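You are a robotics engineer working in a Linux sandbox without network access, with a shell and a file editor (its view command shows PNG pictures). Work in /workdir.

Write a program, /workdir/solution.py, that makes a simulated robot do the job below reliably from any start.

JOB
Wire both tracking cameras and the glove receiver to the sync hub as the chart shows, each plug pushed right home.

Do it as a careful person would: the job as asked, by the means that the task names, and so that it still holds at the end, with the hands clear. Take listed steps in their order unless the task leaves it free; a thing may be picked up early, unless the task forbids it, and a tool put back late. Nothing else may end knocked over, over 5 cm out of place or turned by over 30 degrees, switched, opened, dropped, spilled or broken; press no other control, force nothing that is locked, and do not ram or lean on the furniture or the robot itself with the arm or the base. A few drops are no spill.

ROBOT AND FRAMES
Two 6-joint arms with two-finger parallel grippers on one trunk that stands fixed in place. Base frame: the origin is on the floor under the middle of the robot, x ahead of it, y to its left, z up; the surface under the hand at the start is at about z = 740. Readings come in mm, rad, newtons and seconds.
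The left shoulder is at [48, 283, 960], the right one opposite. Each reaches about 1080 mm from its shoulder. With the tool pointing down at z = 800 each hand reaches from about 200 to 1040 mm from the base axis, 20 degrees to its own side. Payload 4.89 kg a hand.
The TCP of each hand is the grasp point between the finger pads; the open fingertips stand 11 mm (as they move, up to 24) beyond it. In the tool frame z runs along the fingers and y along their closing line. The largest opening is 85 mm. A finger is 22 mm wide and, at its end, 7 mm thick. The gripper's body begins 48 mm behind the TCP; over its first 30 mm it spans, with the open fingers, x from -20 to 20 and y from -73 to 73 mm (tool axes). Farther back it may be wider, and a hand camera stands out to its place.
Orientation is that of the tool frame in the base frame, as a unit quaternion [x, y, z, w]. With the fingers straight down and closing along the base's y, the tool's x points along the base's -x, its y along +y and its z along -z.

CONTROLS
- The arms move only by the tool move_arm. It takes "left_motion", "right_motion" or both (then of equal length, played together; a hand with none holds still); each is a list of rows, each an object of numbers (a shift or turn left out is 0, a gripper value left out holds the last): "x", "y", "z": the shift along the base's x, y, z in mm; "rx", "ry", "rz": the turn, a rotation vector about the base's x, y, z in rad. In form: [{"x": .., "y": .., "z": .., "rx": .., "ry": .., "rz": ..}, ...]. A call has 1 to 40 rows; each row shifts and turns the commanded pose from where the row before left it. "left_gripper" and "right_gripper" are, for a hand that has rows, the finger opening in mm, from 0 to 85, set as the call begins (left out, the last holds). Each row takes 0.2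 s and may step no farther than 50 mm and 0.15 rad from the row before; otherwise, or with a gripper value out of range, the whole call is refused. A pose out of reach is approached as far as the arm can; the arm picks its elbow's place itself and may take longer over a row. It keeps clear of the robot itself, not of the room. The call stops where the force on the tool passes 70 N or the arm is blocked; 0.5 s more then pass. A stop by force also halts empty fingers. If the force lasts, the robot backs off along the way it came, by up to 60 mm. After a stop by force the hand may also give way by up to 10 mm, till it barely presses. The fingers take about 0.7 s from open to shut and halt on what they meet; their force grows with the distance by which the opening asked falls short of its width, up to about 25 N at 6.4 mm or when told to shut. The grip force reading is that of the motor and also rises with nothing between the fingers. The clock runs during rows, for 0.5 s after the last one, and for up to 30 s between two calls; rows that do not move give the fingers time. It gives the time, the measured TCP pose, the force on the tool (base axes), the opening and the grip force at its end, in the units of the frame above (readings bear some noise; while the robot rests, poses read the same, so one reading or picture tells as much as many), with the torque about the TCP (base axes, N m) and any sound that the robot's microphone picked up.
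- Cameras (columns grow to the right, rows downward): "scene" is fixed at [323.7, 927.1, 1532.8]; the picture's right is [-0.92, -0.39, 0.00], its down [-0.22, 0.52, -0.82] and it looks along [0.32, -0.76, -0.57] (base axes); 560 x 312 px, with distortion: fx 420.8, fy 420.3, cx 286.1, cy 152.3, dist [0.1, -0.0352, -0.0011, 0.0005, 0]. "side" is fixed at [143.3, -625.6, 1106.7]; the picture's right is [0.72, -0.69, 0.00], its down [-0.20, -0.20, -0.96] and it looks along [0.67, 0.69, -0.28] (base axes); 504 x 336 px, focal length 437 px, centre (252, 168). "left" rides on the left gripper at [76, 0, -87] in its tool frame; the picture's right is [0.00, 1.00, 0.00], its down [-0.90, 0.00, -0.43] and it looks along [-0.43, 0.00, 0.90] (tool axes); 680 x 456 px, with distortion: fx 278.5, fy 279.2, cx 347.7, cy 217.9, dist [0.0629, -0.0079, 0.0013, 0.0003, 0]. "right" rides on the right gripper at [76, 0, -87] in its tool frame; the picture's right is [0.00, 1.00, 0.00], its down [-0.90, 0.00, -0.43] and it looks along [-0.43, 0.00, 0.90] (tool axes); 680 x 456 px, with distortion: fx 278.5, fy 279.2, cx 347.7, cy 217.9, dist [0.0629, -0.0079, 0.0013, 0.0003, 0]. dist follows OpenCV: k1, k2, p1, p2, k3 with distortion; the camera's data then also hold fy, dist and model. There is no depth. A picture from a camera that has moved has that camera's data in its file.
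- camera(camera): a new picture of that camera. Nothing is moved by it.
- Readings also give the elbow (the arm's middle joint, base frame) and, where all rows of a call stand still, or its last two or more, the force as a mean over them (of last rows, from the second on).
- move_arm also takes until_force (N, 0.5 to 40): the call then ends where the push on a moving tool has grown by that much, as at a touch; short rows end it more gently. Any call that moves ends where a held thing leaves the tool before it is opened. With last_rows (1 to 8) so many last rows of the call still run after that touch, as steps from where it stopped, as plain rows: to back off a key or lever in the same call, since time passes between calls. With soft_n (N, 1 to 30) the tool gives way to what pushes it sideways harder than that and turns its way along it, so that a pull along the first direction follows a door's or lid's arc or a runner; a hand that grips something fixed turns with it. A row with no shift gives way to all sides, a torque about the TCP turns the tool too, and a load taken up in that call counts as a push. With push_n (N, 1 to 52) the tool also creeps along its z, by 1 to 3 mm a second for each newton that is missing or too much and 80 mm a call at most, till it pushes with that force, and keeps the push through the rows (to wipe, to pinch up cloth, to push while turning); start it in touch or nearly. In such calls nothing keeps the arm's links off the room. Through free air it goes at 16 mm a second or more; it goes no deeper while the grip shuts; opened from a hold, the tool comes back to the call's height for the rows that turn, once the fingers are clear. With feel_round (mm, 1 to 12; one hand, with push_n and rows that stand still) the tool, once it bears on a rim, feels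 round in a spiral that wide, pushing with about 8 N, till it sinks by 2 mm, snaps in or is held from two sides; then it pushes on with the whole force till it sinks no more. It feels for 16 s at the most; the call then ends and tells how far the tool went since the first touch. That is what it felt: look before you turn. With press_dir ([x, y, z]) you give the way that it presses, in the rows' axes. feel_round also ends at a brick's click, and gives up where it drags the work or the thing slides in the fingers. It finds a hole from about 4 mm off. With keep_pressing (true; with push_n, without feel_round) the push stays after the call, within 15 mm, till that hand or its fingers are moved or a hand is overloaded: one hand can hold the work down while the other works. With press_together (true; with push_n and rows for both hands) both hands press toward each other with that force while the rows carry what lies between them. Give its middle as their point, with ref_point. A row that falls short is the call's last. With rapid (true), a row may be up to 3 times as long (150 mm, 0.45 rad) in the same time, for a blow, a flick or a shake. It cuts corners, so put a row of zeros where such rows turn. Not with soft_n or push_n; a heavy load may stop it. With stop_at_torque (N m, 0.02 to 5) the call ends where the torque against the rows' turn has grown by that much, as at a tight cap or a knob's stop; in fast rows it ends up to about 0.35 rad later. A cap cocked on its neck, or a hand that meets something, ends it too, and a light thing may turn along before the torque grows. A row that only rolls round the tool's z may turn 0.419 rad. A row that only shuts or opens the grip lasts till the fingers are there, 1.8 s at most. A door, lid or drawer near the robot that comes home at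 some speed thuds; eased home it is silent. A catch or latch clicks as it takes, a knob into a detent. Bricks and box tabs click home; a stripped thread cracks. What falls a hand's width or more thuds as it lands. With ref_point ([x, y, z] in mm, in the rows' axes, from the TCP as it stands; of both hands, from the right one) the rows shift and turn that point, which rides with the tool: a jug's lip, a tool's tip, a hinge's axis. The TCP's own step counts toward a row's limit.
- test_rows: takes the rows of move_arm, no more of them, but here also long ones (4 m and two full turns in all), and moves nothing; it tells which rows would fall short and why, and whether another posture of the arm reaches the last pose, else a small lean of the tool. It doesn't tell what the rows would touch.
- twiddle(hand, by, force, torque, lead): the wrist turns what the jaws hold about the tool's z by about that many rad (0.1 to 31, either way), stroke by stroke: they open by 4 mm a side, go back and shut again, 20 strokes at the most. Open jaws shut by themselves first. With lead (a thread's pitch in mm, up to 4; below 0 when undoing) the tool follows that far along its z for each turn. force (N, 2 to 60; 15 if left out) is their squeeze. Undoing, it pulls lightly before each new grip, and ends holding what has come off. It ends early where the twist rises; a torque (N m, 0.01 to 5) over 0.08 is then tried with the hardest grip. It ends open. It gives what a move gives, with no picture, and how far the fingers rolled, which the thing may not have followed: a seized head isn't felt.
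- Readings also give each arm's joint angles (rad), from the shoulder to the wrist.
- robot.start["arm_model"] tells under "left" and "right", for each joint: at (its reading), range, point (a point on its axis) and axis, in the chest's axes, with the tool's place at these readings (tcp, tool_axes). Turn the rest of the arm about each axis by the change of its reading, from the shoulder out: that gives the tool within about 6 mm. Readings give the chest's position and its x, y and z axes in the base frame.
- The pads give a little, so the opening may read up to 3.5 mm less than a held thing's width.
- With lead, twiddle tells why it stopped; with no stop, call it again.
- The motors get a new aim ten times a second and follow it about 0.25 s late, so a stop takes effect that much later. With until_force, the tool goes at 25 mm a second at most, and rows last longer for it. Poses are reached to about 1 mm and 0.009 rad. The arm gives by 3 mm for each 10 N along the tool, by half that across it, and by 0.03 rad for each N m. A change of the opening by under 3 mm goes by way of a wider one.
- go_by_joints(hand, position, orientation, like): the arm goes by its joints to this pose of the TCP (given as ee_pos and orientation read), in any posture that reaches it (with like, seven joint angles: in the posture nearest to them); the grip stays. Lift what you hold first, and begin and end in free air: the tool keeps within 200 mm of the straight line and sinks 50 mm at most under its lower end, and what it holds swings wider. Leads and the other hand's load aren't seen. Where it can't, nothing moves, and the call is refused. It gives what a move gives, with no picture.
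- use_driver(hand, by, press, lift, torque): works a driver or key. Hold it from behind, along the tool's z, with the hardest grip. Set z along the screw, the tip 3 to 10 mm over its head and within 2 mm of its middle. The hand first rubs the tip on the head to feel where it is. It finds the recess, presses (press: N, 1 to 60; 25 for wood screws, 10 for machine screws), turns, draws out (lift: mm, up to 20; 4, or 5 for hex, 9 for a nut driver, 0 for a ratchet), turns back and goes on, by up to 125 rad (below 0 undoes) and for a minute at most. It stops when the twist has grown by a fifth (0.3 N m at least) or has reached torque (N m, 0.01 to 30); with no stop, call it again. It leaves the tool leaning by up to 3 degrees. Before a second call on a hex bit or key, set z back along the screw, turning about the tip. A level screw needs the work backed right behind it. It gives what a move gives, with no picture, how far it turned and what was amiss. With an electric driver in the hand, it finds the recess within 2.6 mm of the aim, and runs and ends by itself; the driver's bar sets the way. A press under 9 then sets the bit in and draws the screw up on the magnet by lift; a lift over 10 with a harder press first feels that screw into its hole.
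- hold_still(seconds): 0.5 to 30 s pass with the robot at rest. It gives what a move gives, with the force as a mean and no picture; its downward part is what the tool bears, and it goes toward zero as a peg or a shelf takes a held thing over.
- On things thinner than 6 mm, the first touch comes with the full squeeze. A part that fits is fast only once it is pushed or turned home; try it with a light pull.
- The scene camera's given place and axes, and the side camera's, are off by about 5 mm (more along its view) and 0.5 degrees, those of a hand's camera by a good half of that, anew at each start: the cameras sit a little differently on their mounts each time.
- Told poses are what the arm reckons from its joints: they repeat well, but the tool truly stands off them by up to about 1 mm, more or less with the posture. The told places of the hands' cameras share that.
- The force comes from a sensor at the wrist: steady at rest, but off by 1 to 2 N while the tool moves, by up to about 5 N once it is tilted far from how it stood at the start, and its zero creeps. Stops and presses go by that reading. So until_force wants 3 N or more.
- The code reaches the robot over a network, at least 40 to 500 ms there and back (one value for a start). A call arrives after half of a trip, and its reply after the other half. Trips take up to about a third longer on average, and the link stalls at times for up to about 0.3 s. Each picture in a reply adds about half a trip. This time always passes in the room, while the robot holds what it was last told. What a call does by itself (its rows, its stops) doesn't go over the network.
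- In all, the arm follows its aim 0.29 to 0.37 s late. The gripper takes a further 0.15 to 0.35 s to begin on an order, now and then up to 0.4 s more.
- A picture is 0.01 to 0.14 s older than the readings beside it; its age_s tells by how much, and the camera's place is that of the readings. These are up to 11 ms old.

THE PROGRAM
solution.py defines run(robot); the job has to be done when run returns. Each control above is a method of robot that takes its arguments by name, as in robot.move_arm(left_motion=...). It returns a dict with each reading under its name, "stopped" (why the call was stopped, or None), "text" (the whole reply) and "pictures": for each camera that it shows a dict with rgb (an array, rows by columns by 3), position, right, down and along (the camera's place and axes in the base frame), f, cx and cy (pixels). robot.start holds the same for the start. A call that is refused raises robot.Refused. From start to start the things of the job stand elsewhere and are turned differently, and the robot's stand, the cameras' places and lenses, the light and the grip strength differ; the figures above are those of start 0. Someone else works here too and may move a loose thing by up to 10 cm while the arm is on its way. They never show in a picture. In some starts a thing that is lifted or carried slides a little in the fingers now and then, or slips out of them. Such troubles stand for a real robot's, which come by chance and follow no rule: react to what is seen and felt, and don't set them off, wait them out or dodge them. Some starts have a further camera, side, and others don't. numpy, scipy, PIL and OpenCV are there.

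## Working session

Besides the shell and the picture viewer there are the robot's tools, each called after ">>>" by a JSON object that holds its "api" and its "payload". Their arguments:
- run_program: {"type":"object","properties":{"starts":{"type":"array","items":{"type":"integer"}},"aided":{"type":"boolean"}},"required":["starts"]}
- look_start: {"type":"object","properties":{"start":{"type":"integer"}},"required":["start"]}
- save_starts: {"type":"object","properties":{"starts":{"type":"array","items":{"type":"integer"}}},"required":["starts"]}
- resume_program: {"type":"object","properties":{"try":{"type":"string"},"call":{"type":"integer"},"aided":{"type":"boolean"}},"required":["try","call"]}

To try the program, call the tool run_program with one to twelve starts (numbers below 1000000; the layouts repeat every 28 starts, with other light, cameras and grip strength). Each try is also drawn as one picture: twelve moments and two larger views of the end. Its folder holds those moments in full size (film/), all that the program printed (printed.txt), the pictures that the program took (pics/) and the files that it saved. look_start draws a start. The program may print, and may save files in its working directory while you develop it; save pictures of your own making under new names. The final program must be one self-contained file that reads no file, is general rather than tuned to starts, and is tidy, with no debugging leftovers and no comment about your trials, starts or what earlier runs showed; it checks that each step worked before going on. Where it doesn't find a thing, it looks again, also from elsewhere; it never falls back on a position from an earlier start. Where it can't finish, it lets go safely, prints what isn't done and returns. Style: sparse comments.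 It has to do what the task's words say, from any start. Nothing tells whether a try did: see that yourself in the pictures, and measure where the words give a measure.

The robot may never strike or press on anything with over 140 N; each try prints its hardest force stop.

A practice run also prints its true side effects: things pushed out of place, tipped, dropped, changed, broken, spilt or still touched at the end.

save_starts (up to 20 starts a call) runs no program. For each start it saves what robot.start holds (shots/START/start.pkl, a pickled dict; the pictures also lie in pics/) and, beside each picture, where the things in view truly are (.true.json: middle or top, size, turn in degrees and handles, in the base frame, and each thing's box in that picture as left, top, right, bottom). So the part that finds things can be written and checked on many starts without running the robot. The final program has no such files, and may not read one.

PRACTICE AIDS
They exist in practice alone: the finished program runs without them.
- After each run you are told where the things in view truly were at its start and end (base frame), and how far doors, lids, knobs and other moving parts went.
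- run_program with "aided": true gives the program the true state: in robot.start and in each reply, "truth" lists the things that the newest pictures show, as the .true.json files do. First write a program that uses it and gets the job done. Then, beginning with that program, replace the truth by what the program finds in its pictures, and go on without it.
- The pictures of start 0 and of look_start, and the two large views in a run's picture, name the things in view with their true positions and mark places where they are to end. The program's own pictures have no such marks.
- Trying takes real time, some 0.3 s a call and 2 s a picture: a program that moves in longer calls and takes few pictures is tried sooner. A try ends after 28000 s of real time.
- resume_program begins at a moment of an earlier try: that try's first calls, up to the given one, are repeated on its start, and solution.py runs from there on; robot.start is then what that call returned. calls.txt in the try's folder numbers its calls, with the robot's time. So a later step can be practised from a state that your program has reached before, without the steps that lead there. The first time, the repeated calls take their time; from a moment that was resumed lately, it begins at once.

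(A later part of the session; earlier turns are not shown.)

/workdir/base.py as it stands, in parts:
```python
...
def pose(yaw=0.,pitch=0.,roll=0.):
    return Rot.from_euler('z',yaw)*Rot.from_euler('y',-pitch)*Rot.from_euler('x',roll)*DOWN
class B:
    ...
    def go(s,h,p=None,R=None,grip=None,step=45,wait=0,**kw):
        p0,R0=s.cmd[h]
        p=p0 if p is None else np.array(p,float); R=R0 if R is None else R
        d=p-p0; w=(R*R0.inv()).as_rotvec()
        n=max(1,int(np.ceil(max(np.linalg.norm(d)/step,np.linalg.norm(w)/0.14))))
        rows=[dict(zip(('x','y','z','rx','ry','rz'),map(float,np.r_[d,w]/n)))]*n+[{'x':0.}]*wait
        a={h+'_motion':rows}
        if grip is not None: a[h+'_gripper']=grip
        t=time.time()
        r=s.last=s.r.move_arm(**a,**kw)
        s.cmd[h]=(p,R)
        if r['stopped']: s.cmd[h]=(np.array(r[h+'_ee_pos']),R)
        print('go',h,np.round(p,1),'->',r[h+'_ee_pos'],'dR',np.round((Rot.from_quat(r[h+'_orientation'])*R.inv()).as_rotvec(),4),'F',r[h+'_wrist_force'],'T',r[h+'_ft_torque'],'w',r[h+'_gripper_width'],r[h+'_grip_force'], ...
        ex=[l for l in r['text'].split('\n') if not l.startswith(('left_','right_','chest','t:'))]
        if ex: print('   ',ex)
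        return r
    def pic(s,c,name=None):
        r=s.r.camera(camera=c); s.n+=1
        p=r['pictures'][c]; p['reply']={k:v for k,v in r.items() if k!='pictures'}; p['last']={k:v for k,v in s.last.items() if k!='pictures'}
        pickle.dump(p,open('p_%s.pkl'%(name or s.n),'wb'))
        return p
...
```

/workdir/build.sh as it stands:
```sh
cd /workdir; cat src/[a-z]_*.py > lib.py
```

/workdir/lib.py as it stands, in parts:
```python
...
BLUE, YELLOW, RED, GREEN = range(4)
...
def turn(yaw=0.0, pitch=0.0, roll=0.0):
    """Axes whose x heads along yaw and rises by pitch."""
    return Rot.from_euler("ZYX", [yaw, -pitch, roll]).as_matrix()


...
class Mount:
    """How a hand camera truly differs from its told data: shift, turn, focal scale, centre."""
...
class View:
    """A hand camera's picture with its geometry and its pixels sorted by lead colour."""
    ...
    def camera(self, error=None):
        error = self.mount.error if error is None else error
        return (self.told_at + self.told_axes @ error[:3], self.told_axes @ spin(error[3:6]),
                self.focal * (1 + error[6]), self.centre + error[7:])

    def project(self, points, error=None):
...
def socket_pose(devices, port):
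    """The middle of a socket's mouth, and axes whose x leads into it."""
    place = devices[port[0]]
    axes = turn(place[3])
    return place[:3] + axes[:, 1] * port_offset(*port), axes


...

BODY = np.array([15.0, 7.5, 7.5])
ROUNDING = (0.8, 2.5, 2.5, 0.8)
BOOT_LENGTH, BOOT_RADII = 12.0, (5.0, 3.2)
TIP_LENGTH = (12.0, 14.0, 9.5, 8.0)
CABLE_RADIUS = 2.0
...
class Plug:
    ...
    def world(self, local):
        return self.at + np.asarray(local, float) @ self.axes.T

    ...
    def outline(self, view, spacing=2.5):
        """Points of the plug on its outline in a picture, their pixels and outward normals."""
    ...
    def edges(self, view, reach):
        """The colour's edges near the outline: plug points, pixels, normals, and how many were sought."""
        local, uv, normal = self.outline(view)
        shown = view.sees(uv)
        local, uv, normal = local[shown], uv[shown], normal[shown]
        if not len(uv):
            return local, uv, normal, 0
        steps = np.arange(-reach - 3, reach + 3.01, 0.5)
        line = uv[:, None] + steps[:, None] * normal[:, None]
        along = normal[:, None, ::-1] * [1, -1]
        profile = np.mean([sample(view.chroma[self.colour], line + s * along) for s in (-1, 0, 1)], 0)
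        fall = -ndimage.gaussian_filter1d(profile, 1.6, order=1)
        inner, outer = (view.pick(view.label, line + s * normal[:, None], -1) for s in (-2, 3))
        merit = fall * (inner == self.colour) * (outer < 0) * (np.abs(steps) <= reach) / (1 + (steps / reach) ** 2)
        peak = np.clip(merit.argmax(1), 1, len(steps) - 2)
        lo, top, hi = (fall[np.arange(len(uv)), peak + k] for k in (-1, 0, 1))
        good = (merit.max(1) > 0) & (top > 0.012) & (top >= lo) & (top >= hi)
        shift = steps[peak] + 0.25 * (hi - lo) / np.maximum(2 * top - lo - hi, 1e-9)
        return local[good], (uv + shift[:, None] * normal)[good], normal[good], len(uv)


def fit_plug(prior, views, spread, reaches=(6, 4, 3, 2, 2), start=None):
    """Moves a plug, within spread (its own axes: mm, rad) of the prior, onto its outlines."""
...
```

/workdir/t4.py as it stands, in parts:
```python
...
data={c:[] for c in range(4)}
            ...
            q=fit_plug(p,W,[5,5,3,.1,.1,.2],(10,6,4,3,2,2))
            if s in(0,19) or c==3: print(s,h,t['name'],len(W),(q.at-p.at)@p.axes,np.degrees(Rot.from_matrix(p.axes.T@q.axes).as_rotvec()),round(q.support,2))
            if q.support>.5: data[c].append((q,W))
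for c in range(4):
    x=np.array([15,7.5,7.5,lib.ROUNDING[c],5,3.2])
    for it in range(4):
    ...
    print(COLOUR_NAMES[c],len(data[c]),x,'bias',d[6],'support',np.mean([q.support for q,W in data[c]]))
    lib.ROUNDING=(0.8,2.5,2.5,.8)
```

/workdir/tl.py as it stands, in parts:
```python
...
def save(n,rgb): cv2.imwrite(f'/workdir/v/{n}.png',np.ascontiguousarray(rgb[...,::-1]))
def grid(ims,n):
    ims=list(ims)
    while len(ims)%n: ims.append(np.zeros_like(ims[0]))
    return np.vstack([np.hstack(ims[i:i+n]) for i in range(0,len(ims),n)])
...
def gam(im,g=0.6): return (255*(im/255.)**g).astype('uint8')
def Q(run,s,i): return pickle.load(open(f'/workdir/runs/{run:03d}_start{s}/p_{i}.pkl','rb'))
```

```bash
cd /workdir; sed -i 's/BODY = np.array(\[15.0/BODY = np.array([16.0/; s/(0.8, 2.5, 2.5, 0.8)/(1.0, 3.0, 3.0, 1.0)/; s/(5.0, 3.2)/(5.0, 2.8)/; s/(12.0, 14.0, 9.5, 8.0)/(12.0, 13.0, 8.0, 8.0)/' src/c_plugs.py; sh build.sh
sed -i 's/x=np.array(\[15,7.5,7.5,lib.ROUNDING\[c\],5,3.2\])/x=np.array([16,7.5,7.5,lib.ROUNDING[c],5,2.8])/; s/(0.8,2.5,2.5,.8)/(1,3,3,1)/; s/q.support>.5/q.support>.35/; s/if s in(0,19) or c==3/if s==0 or c==3/' t4.py
cat >> t4.py <<'E'
lib.BODY[:]=[16,7.5,7.5]; lib.BOOT_RADII=(5,2.8)
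ims=[]
for c in range(4):
    q,W=data[c][1]
    W=sorted(W,key=lambda v:np.linalg.norm(v.camera()[0]-q.at))
    for v in W[:3]: ims.append(show(v,q))
save('a',grid(ims,6))
E
cat >> tl.py <<'E'
def show(v,q,size=300,half=None):
    import lib
    c=v.project(q.at); half=half or max(20,np.abs(v.project([q.tip,q.tail])-c).max()*1.2); k=size/2/half
    im=gam(cv2.warpAffine(v.rgb,np.array([[k,0,size/2-k*c[0]],[0,k,size/2-k*c[1]]]),(size,size),flags=cv2.INTER_CUBIC),.75)
    T=lambda uv:tuple(np.rint((uv-c)*k+size/2).astype(int).tolist())
    for uv in q.outline(v)[1]: cv2.circle(im,T(uv),1,(255,255,255),-1)
    for uv in q.edges(v,2.5)[1]: cv2.circle(im,T(uv),1,(255,0,255),-1)
    cv2.circle(im,T(v.project(q.tip)),2,(0,255,255),-1)
    return im
import lib as _l
_oi=_l.View.__init__
def _ni(s,p,*a,**k): _oi(s,p,*a,**k); s.rgb=p['rgb']
_l.View.__init__=_ni
np.set_printoptions(precision=2,suppress=True,linewidth=200)
E
python3 t4.py
```

```text
0 L blue plug 6 [ 0.19 -0.58  0.  ] [ 0.44  0.02 -0.35] 0.57
0 L blue plug 5 [-0.42 -0.11 -0.74] [ 1.69  0.88 -0.34] 0.6
0 L yellow plug 5 [-0.4  -0.34  0.16] [2.24 0.6  0.6 ] 0.61
0 L yellow plug 6 [-0.68 -0.21  0.1 ] [-0.4   0.45  0.27] 0.44
0 R blue plug 3 [-1.5   0.38  0.31] [-1.49  0.13 -0.11] 0.68
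0 R yellow plug 4 [-2.23  0.15  0.25] [-0.72 -0.35 -0.14] 0.65
0 R yellow plug 7 [-2.06  0.17  0.4 ] [-0.07  0.42  0.01] 0.52
8 R green plug 6 [5.93 0.48 0.8 ] [-2.48  0.88  0.09] 0.42
8 R green plug 4 [5.91 1.34 0.49] [-4.55  1.21 -0.4 ] 0.51
19 R green plug 7 [-1.53  2.58  2.22] [ 0.24  1.14 -3.86] 0.46
19 R green plug 5 [-4.56  2.09  2.05] [-0.58  1.17 -4.52] 0.51
blue 8 [16.04  7.61  7.69  1.56  5.02  2.78] bias -0.1470209110629641 support 0.5862732896737539
yellow 11 [15.92  7.49  7.5   2.87  5.02  2.8 ] bias -0.1846349320973057 support 0.5350017182350034
red 5 [16.04  7.52  7.59  3.11  5.04  2.77] bias -0.1581840475712809 support 0.6563693747954049
green 4 [16.16  7.6   7.64  1.63  4.99  2.72] bias -0.2064477391166148 support 0.5007762443072596
```

View /workdir/v/a.png

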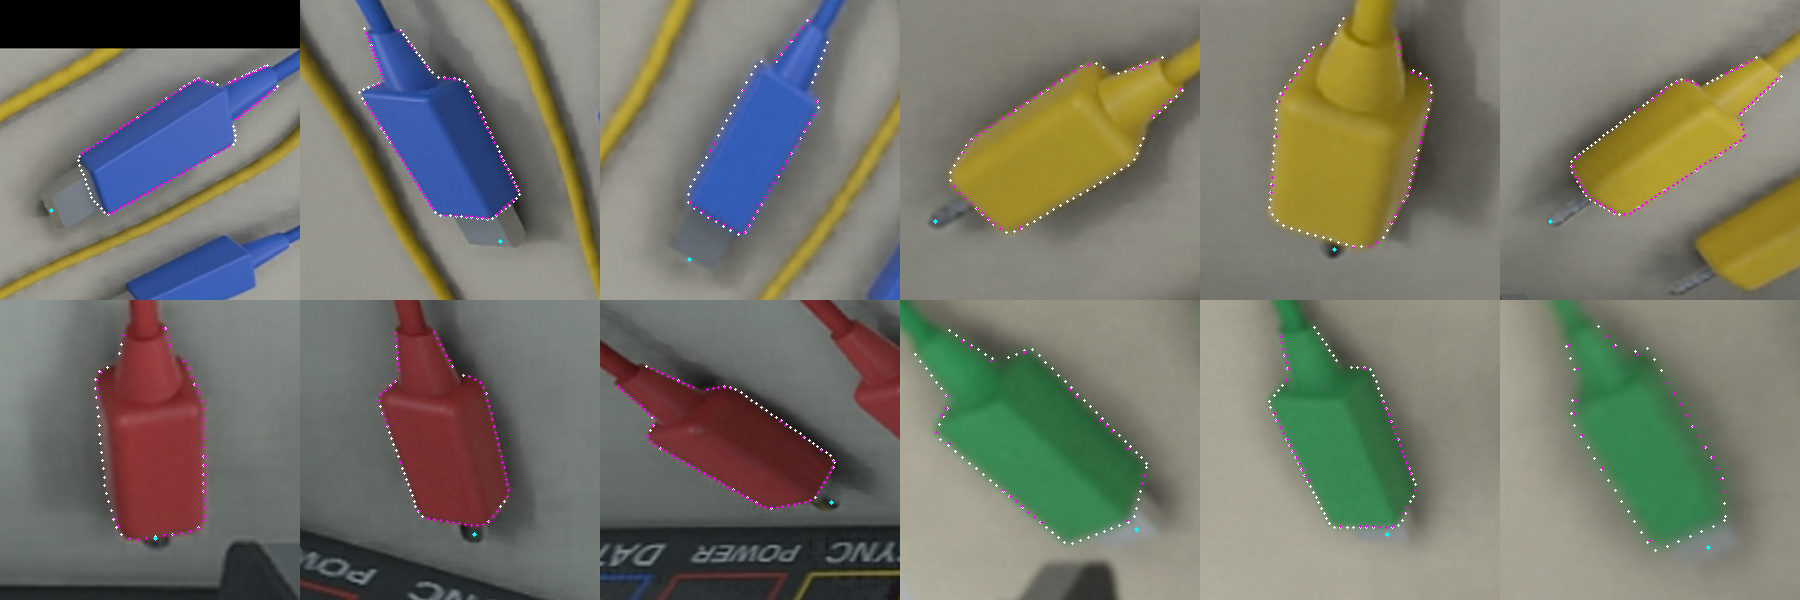

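```bash
cd /workdir; python3 - <<'E'
s=open('src/c_plugs.py').read()
s=s.replace("""        merit = fall * (inner == self.colour) * (outer < 0) * (np.abs(steps) <= reach) / (1 + (steps / reach) ** 2)
""","""        crest = (fall >= ndimage.maximum_filter1d(fall, 5)) & (np.abs(steps) <= reach)
        merit = fall * (crest & (inner == self.colour) & (outer < 0)) / (1 + (steps / reach) ** 2)
""").replace(" & (top > 0.012) & (top >= lo) & (top >= hi)"," & (top > 0.012)").replace("(12.0, 13.0, 8.0, 8.0)","(12.0, 14.0, 9.0, 9.0)").replace("(1.0, 3.0, 3.0, 1.0)","(1.2, 3.0, 3.0, 1.2)")
open('src/c_plugs.py','w').write(s)
E
sh build.sh; python3 t4.py | tail -4; python3 -c "
import pickle;c=pickle.load(open('cal4.pkl','rb'));print('CAL=',{h:(c[0,k][0].tolist(),{n:v.tolist() for n,v in c[0,k][1].items()}) for h,k in (('left','L'),('right','R'))})" > cal0.py
cat > exp.py <<'E'
def run(robot):
    import sys
    sys.stdout=open('log.txt','w',buffering=1)
    np.set_printoptions(precision=2,suppress=True,linewidth=200)
    b=B(robot); h='right'; M=Mount(); M.error=np.array(CAL[h][0]); dev={n:np.array(v) for n,v in CAL[h][1].items()}
    def view(n=None): return View(b.pic(h,n),M,b.last[h+'_gripper_width'])
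    b.go(h,[830,-330,775],pose(),grip=24,wait=2)
    b.go(h,[830,-330,750],step=1,until_force=4)
    b.go(h,wait=3)
    b.go(h,[830,-330,820])
    PI=0.25
    def tool(axes): return Rot.from_matrix(axes)*pose(0,PI)
    for k,(c,at,yaw,port) in enumerate([(BLUE,[779,-38,747.5],4,('hub',3)),(YELLOW,[764,-130,747.5],17,('hub',4)),(RED,[815,13,747.5],19,('hub',2)),(GREEN,[731,-322,747.5],-15,('glove receiver',0))]):
        p=Plug(c,at,turn(np.radians(yaw)))
        b.go(h,p.world([25,40,85]),tool(p.axes),grip=26,wait=2); V=[view('a%d'%k)]
        b.go(h,p.world([15,0,55]),tool(p.axes),wait=2); V+=[view('b%d'%k)]
        p=fit_plug(p,V,[8,8,1,.05,.05,.2],(20,15,10,6,4,3,2,2)); print('PLUG',p.at,np.degrees(p.yaw),p.support)
        p.axes=turn(p.yaw); R=tool(p.axes)
        g=p.world([-1,0,-2.5])-R.apply([0,0,23.5])
        b.go(h,g+[0,0,20],R); b.go(h,g,R,step=5,until_force=5); b.go(h,grip=0,wait=5)
        v=view('c%d'%k); q=fit_plug(p,[v],[3,2,2,.05,.1,.05]); print('HELD',(q.at-v.tool_at)@v.tool_axes,np.degrees(Rot.from_matrix(p.axes.T@q.axes).as_rotvec()),(q.at-p.at)@p.axes,q.support)
        loc=((q.at-v.tool_at)@v.tool_axes,v.tool_axes.T@q.axes)
        S,A=socket_pose(dev,port); R=tool(A)
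        b.go(h,g+[0,0,40])
        tipl=loc[0]+loc[1][:,0]*(16+TIP_LENGTH[c])
        t=S-A[:,0]*5-R.apply(tipl)
        b.go(h,t+[-5,0,10],R,step=25); b.go(h,t,R,wait=3)
        v=view('d%d'%k); p=Plug(c,v.tool_at+v.tool_axes@loc[0],v.tool_axes@loc[1]); q=fit_plug(p,[v],[3,2,2,.05,.1,.05]); print('HELD',(q.at-v.tool_at)@v.tool_axes,np.degrees(Rot.from_matrix(q.axes).as_rotvec()),q.tip-S,q.support)
        t=t+(S-A[:,0]*5-q.tip)
        b.go(h,t,wait=3)
        for i in range(3,32,2):
            r=b.go(h,t+A[:,0]*i,wait=2)
            if abs(r[h+'_wrist_force'][0])>32: break
        v=view('e%d'%k); p=Plug(c,v.tool_at+v.tool_axes@loc[0],v.tool_axes@loc[1]); q=fit_plug(p,[v],[5,2,1,.05,.1,.05],(10,6,4,3,2,2)); print('IN',(q.at-v.tool_at)@v.tool_axes,np.degrees(Rot.from_matrix(q.axes).as_rotvec()),q.at-S,q.support)
        b.cmd[h]=(b.cmd[h][0],R)
        b.go(h,grip=26,wait=5)
        b.cmd[h]=(np.array(b.last[h+'_ee_pos']),R)
        b.go(h,b.cmd[h][0]+[-8,0,50],wait=2); v=view('f%d'%k); q=fit_plug(q,[v],[5,2,1,.05,.1,.05]); print('AFTER',q.at-S,q.support)
        b.pic('side','s%d'%k)
E
python3 - <<'E'
s=open('/workdir/base.py').read()
s=s.replace("('left_','right_','chest','t:')","('left_','right_','chest','t:','right joints','left joints')")
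i=s.index("        print('go'"); j=s.index("\n",i)
s=s[:i]+"        print(np.round(p,1),np.round(r[h+'_ee_pos']-p,1),'F',r[h+'_wrist_force'],'w',r[h+'_gripper_width'],r[h+'_grip_force'],r['stopped'] or '')"+s[j:]
open('/workdir/base.py','w').write(s)
E
cat lib.py base.py cal0.py exp.py > solution.py
```

```text
blue 8 [16.12  7.68  7.78  1.73  5.07  2.78] bias -0.27312293109721636 support 0.9104327074612096
yellow 11 [15.89  7.45  7.5   2.83  5.02  2.79] bias -0.201958122007416 support 0.956976127757935
red 5 [16.02  7.5   7.58  3.03  5.07  2.79] bias -0.2243809870177366 support 0.9864037784345416
green 4 [16.2   7.63  7.72  1.82  5.04  2.65] bias -0.312866228716304 support 0.9101919729137302
```

>>> {"api": "run_program", "payload": {"starts": [0], "aided": true}}

```text
start 0: the program ran to its end; ended at 208 s after 125 calls; force stops 0; side effects: none; picture: runs/005_start0/film.png
truly, at the start (base frame, mm): blue data lead middle [652.0, 312.0, 743.0]; blue plug middle [758.0, 283.0, 747.0], turned -119.0 degrees; blue plug middle [733.0, 237.0, 748.0], turned -119.0 degrees; yellow sync lead middle [750.0, 224.0, 743.0]; yellow plug middle [854.0, 188.0, 747.0], turned -123.0 degrees; yellow plug middle [826.0, 144.0, 747.0], turned -123.0 degrees; red power lead middle [706.0, 5.0, 743.0]; red plug middle [797.0, 62.0, 747.0], turned -71.0 degrees; red plug middle [815.0, 13.0, 747.0], turned -71.0 degrees; blue data lead middle [674.0, -69.0, 743.0]; blue plug middle [779.0, -38.0, 747.0], turned -86.0 degrees; blue plug middle [782.0, -90.0, 747.0], turned -88.0 degrees; yellow sync lead middle [669.0, -186.0, 743.0]; yellow plug middle [765.0, -130.0, 747.0], turned -73.0 degrees; yellow plug middle [780.0, -180.0, 747.0], turned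 -73.0 degrees; red power lead middle [765.0, -225.0, 743.0]
truly, at the end (base frame, mm): blue data lead middle [652.0, 312.0, 743.0]; blue plug middle [758.0, 283.0, 747.0], turned -119.0 degrees; blue plug middle [733.0, 237.0, 748.0], turned -119.0 degrees; yellow sync lead middle [750.0, 224.0, 743.0]; yellow plug middle [854.0, 188.0, 747.0], turned -123.0 degrees; yellow plug middle [826.0, 144.0, 747.0], turned -123.0 degrees; red power lead middle [763.0, 21.0, 749.0]; red plug middle [834.0, 97.0, 747.0], turned -62.0 degrees; red plug middle [880.0, 21.0, 771.0], turned -90.0 degrees; blue data lead middle [762.0, -16.0, 752.0]; blue plug middle [885.0, -15.0, 770.0], turned -90.0 degrees; blue plug middle [818.0, -115.0, 747.0], turned -133.0 degrees; yellow sync lead middle [752.0, -67.0, 751.0]; yellow plug middle [884.0, -51.0, 770.0], turned -90.0 degrees; yellow plug middle [798.0, -175.0, 747.0], turned -129.0 degrees; red power lead middle [765.0, -225.0, 743.0]
```

```bash
cd /workdir; cat runs/005_start0/log.txt
```

```text
[ 830. -330.  775.] [-0.1 -0.2  0. ] F [-0.4, 0.2, -1.3] w 24.4 0.1 
[ 830. -330.  750.] [-0.3 -0.2 13.9] F [-0.6, 0.2, 0.0] w 24.4 0.1 stopped in row 14 (right hand): the force on the tool changed by as much as was asked; the commanded pose now lies on the row's line, as far along as the tool got
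    ["stopped in row 14 (right hand): the force on the tool changed by as much as was asked; the commanded pose now lies on the row's line, as far along as the tool got"]
[ 829.7 -330.2  763.9] [0. 0. 0.] F [-1.1, 0.3, -0.5] w 24.4 0.1 
[ 830. -330.  820.] [-0.2 -0.1  0.1] F [-0.4, 0.7, -0.8] w 24.4 0.0 
[801.1   3.6 832.5] [0.2 0.1 0.6] F [-0.5, -0.3, 0.0] w 26.5 0.2 
[794.  -37.  802.5] [0.2 0.2 0.7] F [-0.7, 0.4, -0.4] w 26.5 0.0 
PLUG [778.24 -37.71 746.94] 3.607247222920267 0.9936708860759493
[771.4 -38.1 787.2] [ 0.1 -0.3 -0. ] F [-1.1, -0.4, -0.6] w 26.5 0.1 
[771.4 -38.1 767.2] [ 0.5 -0.5  0.6] F [-1.1, -0.2, -0.8] w 26.5 0.1 
[771.4 -38.1 767.2] [ 0.5 -0.5  0.6] F [-1.0, -0.3, -0.7] w 14.7 25.2 
HELD [-1.58 -0.1  22.06] [-0.17 -0.5  -0.13] [ 0.13 -0.47  0.22] 1.0
[771.4 -38.1 807.2] [-0.  -0.6 -0.3] F [-1.3, -0.6, -0.3] w 14.7 24.5 
[854.7 -14.9 800.6] [-0.3 -0.5  0.6] F [-1.2, -0.5, -0.7] w 14.7 25.4 
[859.7 -14.9 790.6] [-0.2 -0.4  0.5] F [-0.9, -0.6, -0.7] w 14.7 24.5 
HELD [-1.65 -0.11 22.05] [-0.18 -0.35 -0.05] [-5.46 -0.31  0.94] 0.64
[860.2 -14.6 789.6] [ 0.2 -0.4  0.7] F [-1.2, -0.2, -0.4] w 14.7 24.7 
[863.2 -14.6 789.6] [ 0.4 -0.3  0.2] F [-0.5, -0.4, -0.5] w 14.7 24.4 
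[865.2 -14.6 789.6] [-0.2 -0.5  0.3] F [-0.6, -0.3, -0.6] w 14.7 24.7 
[867.2 -14.6 789.6] [-0.7  0.1  0.7] F [-2.5, -1.4, 0.1] w 14.7 24.3 
[869.2 -14.6 789.6] [-0.7 -0.2  0.6] F [-4.9, -0.7, -0.8] w 14.7 25.0 
[871.2 -14.6 789.6] [-0.5 -0.2  0.8] F [-5.2, -1.1, -0.2] w 14.7 25.1 
[873.2 -14.6 789.6] [-1.7 -0.2  0.7] F [-7.1, -0.8, 0.3] w 14.7 24.9 
[875.2 -14.6 789.6] [-2.6 -0.1  0.9] F [-10.2, -2.1, 0.4] w 14.7 24.8 
[877.2 -14.6 789.6] [-2.7 -0.1  0.8] F [-9.2, -1.0, 0.8] w 14.7 25.3 
[879.2 -14.6 789.6] [-2.4 -0.   0.8] F [-9.1, -0.5, 0.7] w 14.7 25.0 
    ['heard: snap']
[881.2 -14.6 789.6] [-3.7 -0.   0.8] F [-14.2, -1.8, 0.4] w 14.7 24.8 
[883.2 -14.6 789.6] [-5.6 -0.   0.9] F [-19.6, -3.3, 0.9] w 14.7 24.6 
[885.2 -14.6 789.6] [-7.  -0.   0.6] F [-25.3, -4.5, 2.9] w 14.7 24.8 
[887.2 -14.6 789.6] [-7.8 -0.2  0.5] F [-26.7, -3.3, 1.7] w 14.7 24.8 
[889.2 -14.6 789.6] [-7.9  0.1  0.1] F [-26.6, -3.9, 3.0] w 14.7 24.9 
[891.2 -14.6 789.6] [-8.  -0.1 -0.2] F [-26.4, -4.5, 3.1] w 14.7 24.8 
IN [ 3.43 -0.07 20.62] [-0.36  0.43  0.03] [-15.4    0.36  -0.8 ] 0.696969696969697
[891.2 -14.6 789.6] [-8.1 -0.2 -0.2] F [-0.9, -0.4, -0.3] w 26.0 0.1 
[875.1 -14.8 839.4] [8.1 0.2 0.3] F [-1.0, -0.5, -0.8] w 26.0 0.1 
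AFTER [-15.77   0.14  -0.54] 0.8181818181818182
[776.2 -84.4 832.5] [7.9 0.  0.5] F [-0.6, -0.2, -0.1] w 26.0 0.0 
[ 778.3 -125.6  802.5] [ 8.4 -0.2  0.8] F [-0.6, -0.5, 0.0] w 26.0 0.0 
PLUG [ 763.32 -130.51  746.89] 16.644334559431638 1.0
[ 756.8 -132.5  787.2] [ 7.9 -0.   0.1] F [-0.9, -0.2, -0.6] w 26.0 0.1 
[ 756.8 -132.5  767.2] [ 8.  -0.   0.4] F [-0.7, -0.4, 0.0] w 26.0 0.0 
[ 756.8 -132.5  767.2] [ 7.9 -0.   0.4] F [-0.7, -0.3, 0.4] w 15.2 25.0 
HELD [ 5.25 -0.1  20.61] [-0.93 -0.23  0.17] [ 0.58 -2.18 -0.11] 1.0
[ 756.8 -132.5  807.2] [ 7.7 -0.   0.3] F [-1.1, -0.5, -0.7] w 15.2 24.1 
[859.7 -51.1 801. ] [7.1 0.4 0.8] F [-1.5, -0.1, -0.9] w 15.2 24.7 
[864.7 -51.1 791. ] [7.5 0.  0.1] F [-2.8, -1.2, -1.9] w 15.2 24.6 
HELD [ 5.03 -0.06 20.94] [-0.96 -0.4   0.34] [2.43 0.15 0.11] 1.0
[857.2 -51.2 790.9] [ 8.  -0.1  0.4] F [-1.1, 0.2, -0.7] w 15.2 25.2 
[860.2 -51.2 790.9] [7.8 0.2 1. ] F [-1.4, -0.1, -1.0] w 15.2 25.0 
[862.2 -51.2 790.9] [8.2 0.1 0.7] F [-1.5, -0.1, -0.1] w 15.2 24.6 
[864.2 -51.3 790.9] [7.7 0.8 0.5] F [-3.1, -0.9, -1.2] w 15.2 24.1 
[866.2 -51.3 790.9] [ 7.7  0.4 -0.4] F [-3.1, -1.3, -2.8] w 15.2 25.0 
[868.2 -51.3 790.9] [ 6.8  0.4 -0.8] F [-4.5, -1.0, -3.1] w 14.7 25.0 
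[870.2 -51.3 790.9] [ 7.5  0.4 -0.4] F [-3.7, -1.9, -3.8] w 14.7 25.0 
[872.2 -51.3 790.9] [ 6.5  0.4 -0.3] F [-5.5, -1.5, -2.5] w 14.7 24.4 
[874.2 -51.3 790.9] [ 5.5  0.4 -0.4] F [-8.8, -2.8, -1.5] w 14.7 24.6 
[876.2 -51.3 790.9] [ 4.8  0.4 -0.4] F [-12.6, -2.5, -1.4] w 14.7 25.0 
[878.2 -51.3 790.9] [ 5.6  0.5 -0.3] F [-11.7, -3.0, -2.5] w 14.7 24.4 
    ['heard: snap']
[880.2 -51.3 790.9] [ 3.7  0.5 -0.2] F [-16.0, -2.7, -1.7] w 14.7 24.5 
[882.2 -51.3 790.9] [ 1.8  0.6 -0.1] F [-22.0, -5.5, -0.5] w 14.7 24.6 
[884.2 -51.3 790.9] [-0.   0.6 -0. ] F [-30.1, -6.6, 0.5] w 14.7 24.8 
[886.2 -51.3 790.9] [-1.9  0.6  0.1] F [-33.3, -6.3, 1.2] w 14.7 24.2 
IN [ 5.19 -0.1  20.9 ] [-0.6   1.85 -0.09] [-16.39   0.04  -0.29] 0.71875
[886.2 -51.3 790.9] [-2.   0.6  0.1] F [-1.3, -1.3, -0.5] w 26.0 0.1 
[876.2 -50.7 841. ] [9.9 0.  0.4] F [-1.1, -0.3, -0.3] w 26.0 0.0 
AFTER [-16.41   0.15  -0.98] 0.796875
[825.6  59.  832.5] [9.4 0.6 0.4] F [-0.7, -0.6, -0.4] w 26.0 0.1 
[829.2  17.9 802.5] [ 9.7 -0.1  0.5] F [-0.9, -0.8, 0.3] w 26.0 0.0 
PLUG [815.9   13.7  746.61] 18.985254086107823 0.9617834394904459
[809.5  11.5 786.9] [10.2  0.2  1.3] F [-0.9, 0.0, -0.1] w 26.0 0.1 
[809.5  11.5 766.9] [9.7 0.3 1.1] F [-0.9, -0.3, 0.1] w 26.0 0.0 
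[809.5  11.5 766.9] [9.7 0.2 1. ] F [-0.6, -0.2, -0.6] w 15.2 24.9 
HELD [ 6.69 -0.06 20.48] [-0.44 -0.29  0.54] [ 0.67 -3.04  0.18] 0.5833333333333334
[809.5  11.5 806.9] [ 9.6 -0.2  0.4] F [-1.7, 0.0, -0.6] w 15.2 24.4 
[866.2  20.8 801.1] [9.7 0.1 0.8] F [-0.8, 0.3, -1.1] w 15.2 24.7 
[871.2  20.8 791.1] [ 8.5  0.3 -0.2] F [-5.2, 0.5, -0.3] w 15.2 24.9 
HELD [ 6.66 -0.09 20.61] [-0.31  0.69  0.28] [ 3.23  0.4  -0.52] 0.8857142857142857
[862.9  20.4 791.7] [ 9.9 -0.1  1.1] F [-0.9, -0.2, -1.2] w 15.2 25.2 
[865.9  20.4 791.7] [10.   0.3  1.1] F [-0.7, -0.2, -1.0] w 15.2 24.2 
[867.9  20.4 791.7] [ 9.7  0.5 -0.3] F [-2.2, 1.5, -2.5] w 15.2 24.9 
[869.9  20.4 791.7] [ 9.3  0.4 -0.3] F [-3.9, 0.6, -3.7] w 15.2 25.2 
[871.9  20.4 791.7] [ 8.8  0.5 -0.4] F [-5.5, 1.3, -2.5] w 15.2 24.8 
[873.9  20.4 791.7] [ 7.7  0.5 -0.3] F [-9.6, 0.9, -2.0] w 15.2 24.2 
[875.9  20.4 791.7] [ 7.6  0.6 -0.5] F [-9.4, 0.8, -2.7] w 15.2 25.3 
[877.9  20.4 791.7] [ 5.8  0.7 -0.4] F [-16.2, -1.5, -1.0] w 15.2 25.5 
[879.9  20.4 791.7] [ 3.9  0.7 -0.4] F [-20.6, -0.6, 0.1] w 15.2 25.0 
[881.9  20.4 791.7] [ 2.   0.7 -0.3] F [-27.4, -2.4, 0.4] w 14.7 24.9 
[883.9  20.4 791.7] [0.1 0.6 0. ] F [-33.9, -5.3, 1.5] w 14.7 24.9 
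IN [ 6.7  -0.11 20.57] [-0.39  3.04  0.09] [-18.07   0.04   0.64] 0.7647058823529411
[883.9  20.4 791.7] [-0.   0.6  0. ] F [-1.6, 0.0, 0.2] w 26.0 0.2 
[875.9  21.  841.7] [10.1 -0.9  0.7] F [-0.5, -0.2, -0.7] w 26.0 0.0 
AFTER [-18.37   0.01   0.11] 0.9692307692307692
[ 765.5 -289.8  832.5] [ 9.5 -0.8  0.3] F [-0.4, 0.4, -0.4] w 26.0 0.1 
[ 745.5 -325.9  802.5] [ 9.5 -1.1  0. ] F [-1.1, 0.6, -0.5] w 26.0 0.1 
PLUG [ 728.81 -318.52  746.84] -17.26177727396566 0.9885057471264368
[ 722.3 -316.5  787.1] [ 9.4 -0.7  0.4] F [-0.8, -0.6, -0.4] w 26.0 0.0 
[ 722.3 -316.5  767.1] [ 9.6 -0.8  0.2] F [-1.1, 0.0, -0.1] w 26.0 0.1 
[ 722.3 -316.5  767.1] [ 9.6 -0.9  0.2] F [-1.3, 0.1, -0.3] w 14.7 24.9 
HELD [ 6.98 -0.09 19.71] [-0.03  0.17  0.51] [ 0.53  1.86 -0.05] 1.0
[ 722.3 -316.5  807.1] [ 9.3 -0.9 -0.1] F [-1.0, -0.3, -0.7] w 14.7 24.9 
[ 866.4 -337.1  800.8] [ 9.7 -0.9 -0.3] F [-0.6, -0.2, -0.3] w 14.7 25.3 
[ 871.4 -337.1  790.8] [ 8.4 -0.6 -0.2] F [-3.9, -0.5, 0.4] w 14.7 24.4 
HELD [ 6.95 -0.09 19.57] [0.06 1.08 0.27] [ 2.87 -0.76 -0.34] 1.0
[ 863.5 -336.3  791.1] [ 9.4 -1.   0.2] F [-0.8, 0.2, -0.8] w 14.7 25.0 
[ 866.5 -336.3  791.1] [ 9.9 -0.7  0.1] F [-0.9, -0.4, -0.5] w 14.7 24.7 
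[ 868.5 -336.3  791.1] [ 9.6 -0.8 -0.5] F [-2.5, -0.4, -2.3] w 14.7 25.0 
[ 870.5 -336.3  791.1] [ 9.  -0.9 -0.2] F [-4.9, -0.3, -2.3] w 14.7 24.9 
[ 872.5 -336.3  791.1] [ 8.3 -1.  -0.4] F [-6.0, 0.1, -0.5] w 14.7 24.2 
[ 874.5 -336.3  791.1] [ 7.5 -1.  -0.3] F [-8.8, -0.9, -1.6] w 14.7 24.9 
[ 876.5 -336.3  791.1] [ 7.1 -0.7 -0.5] F [-10.4, -1.7, 0.4] w 14.7 25.0 
[ 878.5 -336.3  791.1] [ 5.2 -0.8 -0.4] F [-15.8, -0.5, 0.0] w 14.7 24.4 
[ 880.5 -336.3  791.1] [ 3.4 -0.8 -0.3] F [-24.7, -1.0, 1.9] w 14.7 24.6 
[ 882.5 -336.3  791.1] [ 1.5 -0.7 -0.2] F [-31.0, -2.3, 3.2] w 14.7 25.0 
[ 884.5 -336.3  791.1] [-0.3 -0.6 -0. ] F [-37.0, -2.3, 5.1] w 14.7 25.0 
IN [ 6.96 -0.09 19.65] [-0.12  2.44  0.13] [-18.11  -0.15   0.51] 0.9473684210526315
[ 884.5 -336.3  791.1] [-0.4 -0.6 -0. ] F [-0.7, -0.3, -0.5] w 26.0 0.0 
[ 876.1 -336.9  841.1] [ 9.8  0.2 -0.4] F [-0.9, -0.2, -0.6] w 26.0 0.1 
AFTER [-18.16   0.23   0.59] 0.9565217391304348
```

```bash
cd /workdir; python3 - <<'E'
from tl import *
a=[Q(5,0,i)['rgb'][::-1,::-1] for i in ('c0','d0','e1','f1','d2','f3')]
b=[cv2.resize(Q(5,0,i)['rgb'][130:336,197:504],(680,456),interpolation=cv2.INTER_CUBIC) for i in ('s0','s1','s3')]
save('a',gam(grid(a+b,3),.8))
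E
```

```text
(no output)
```

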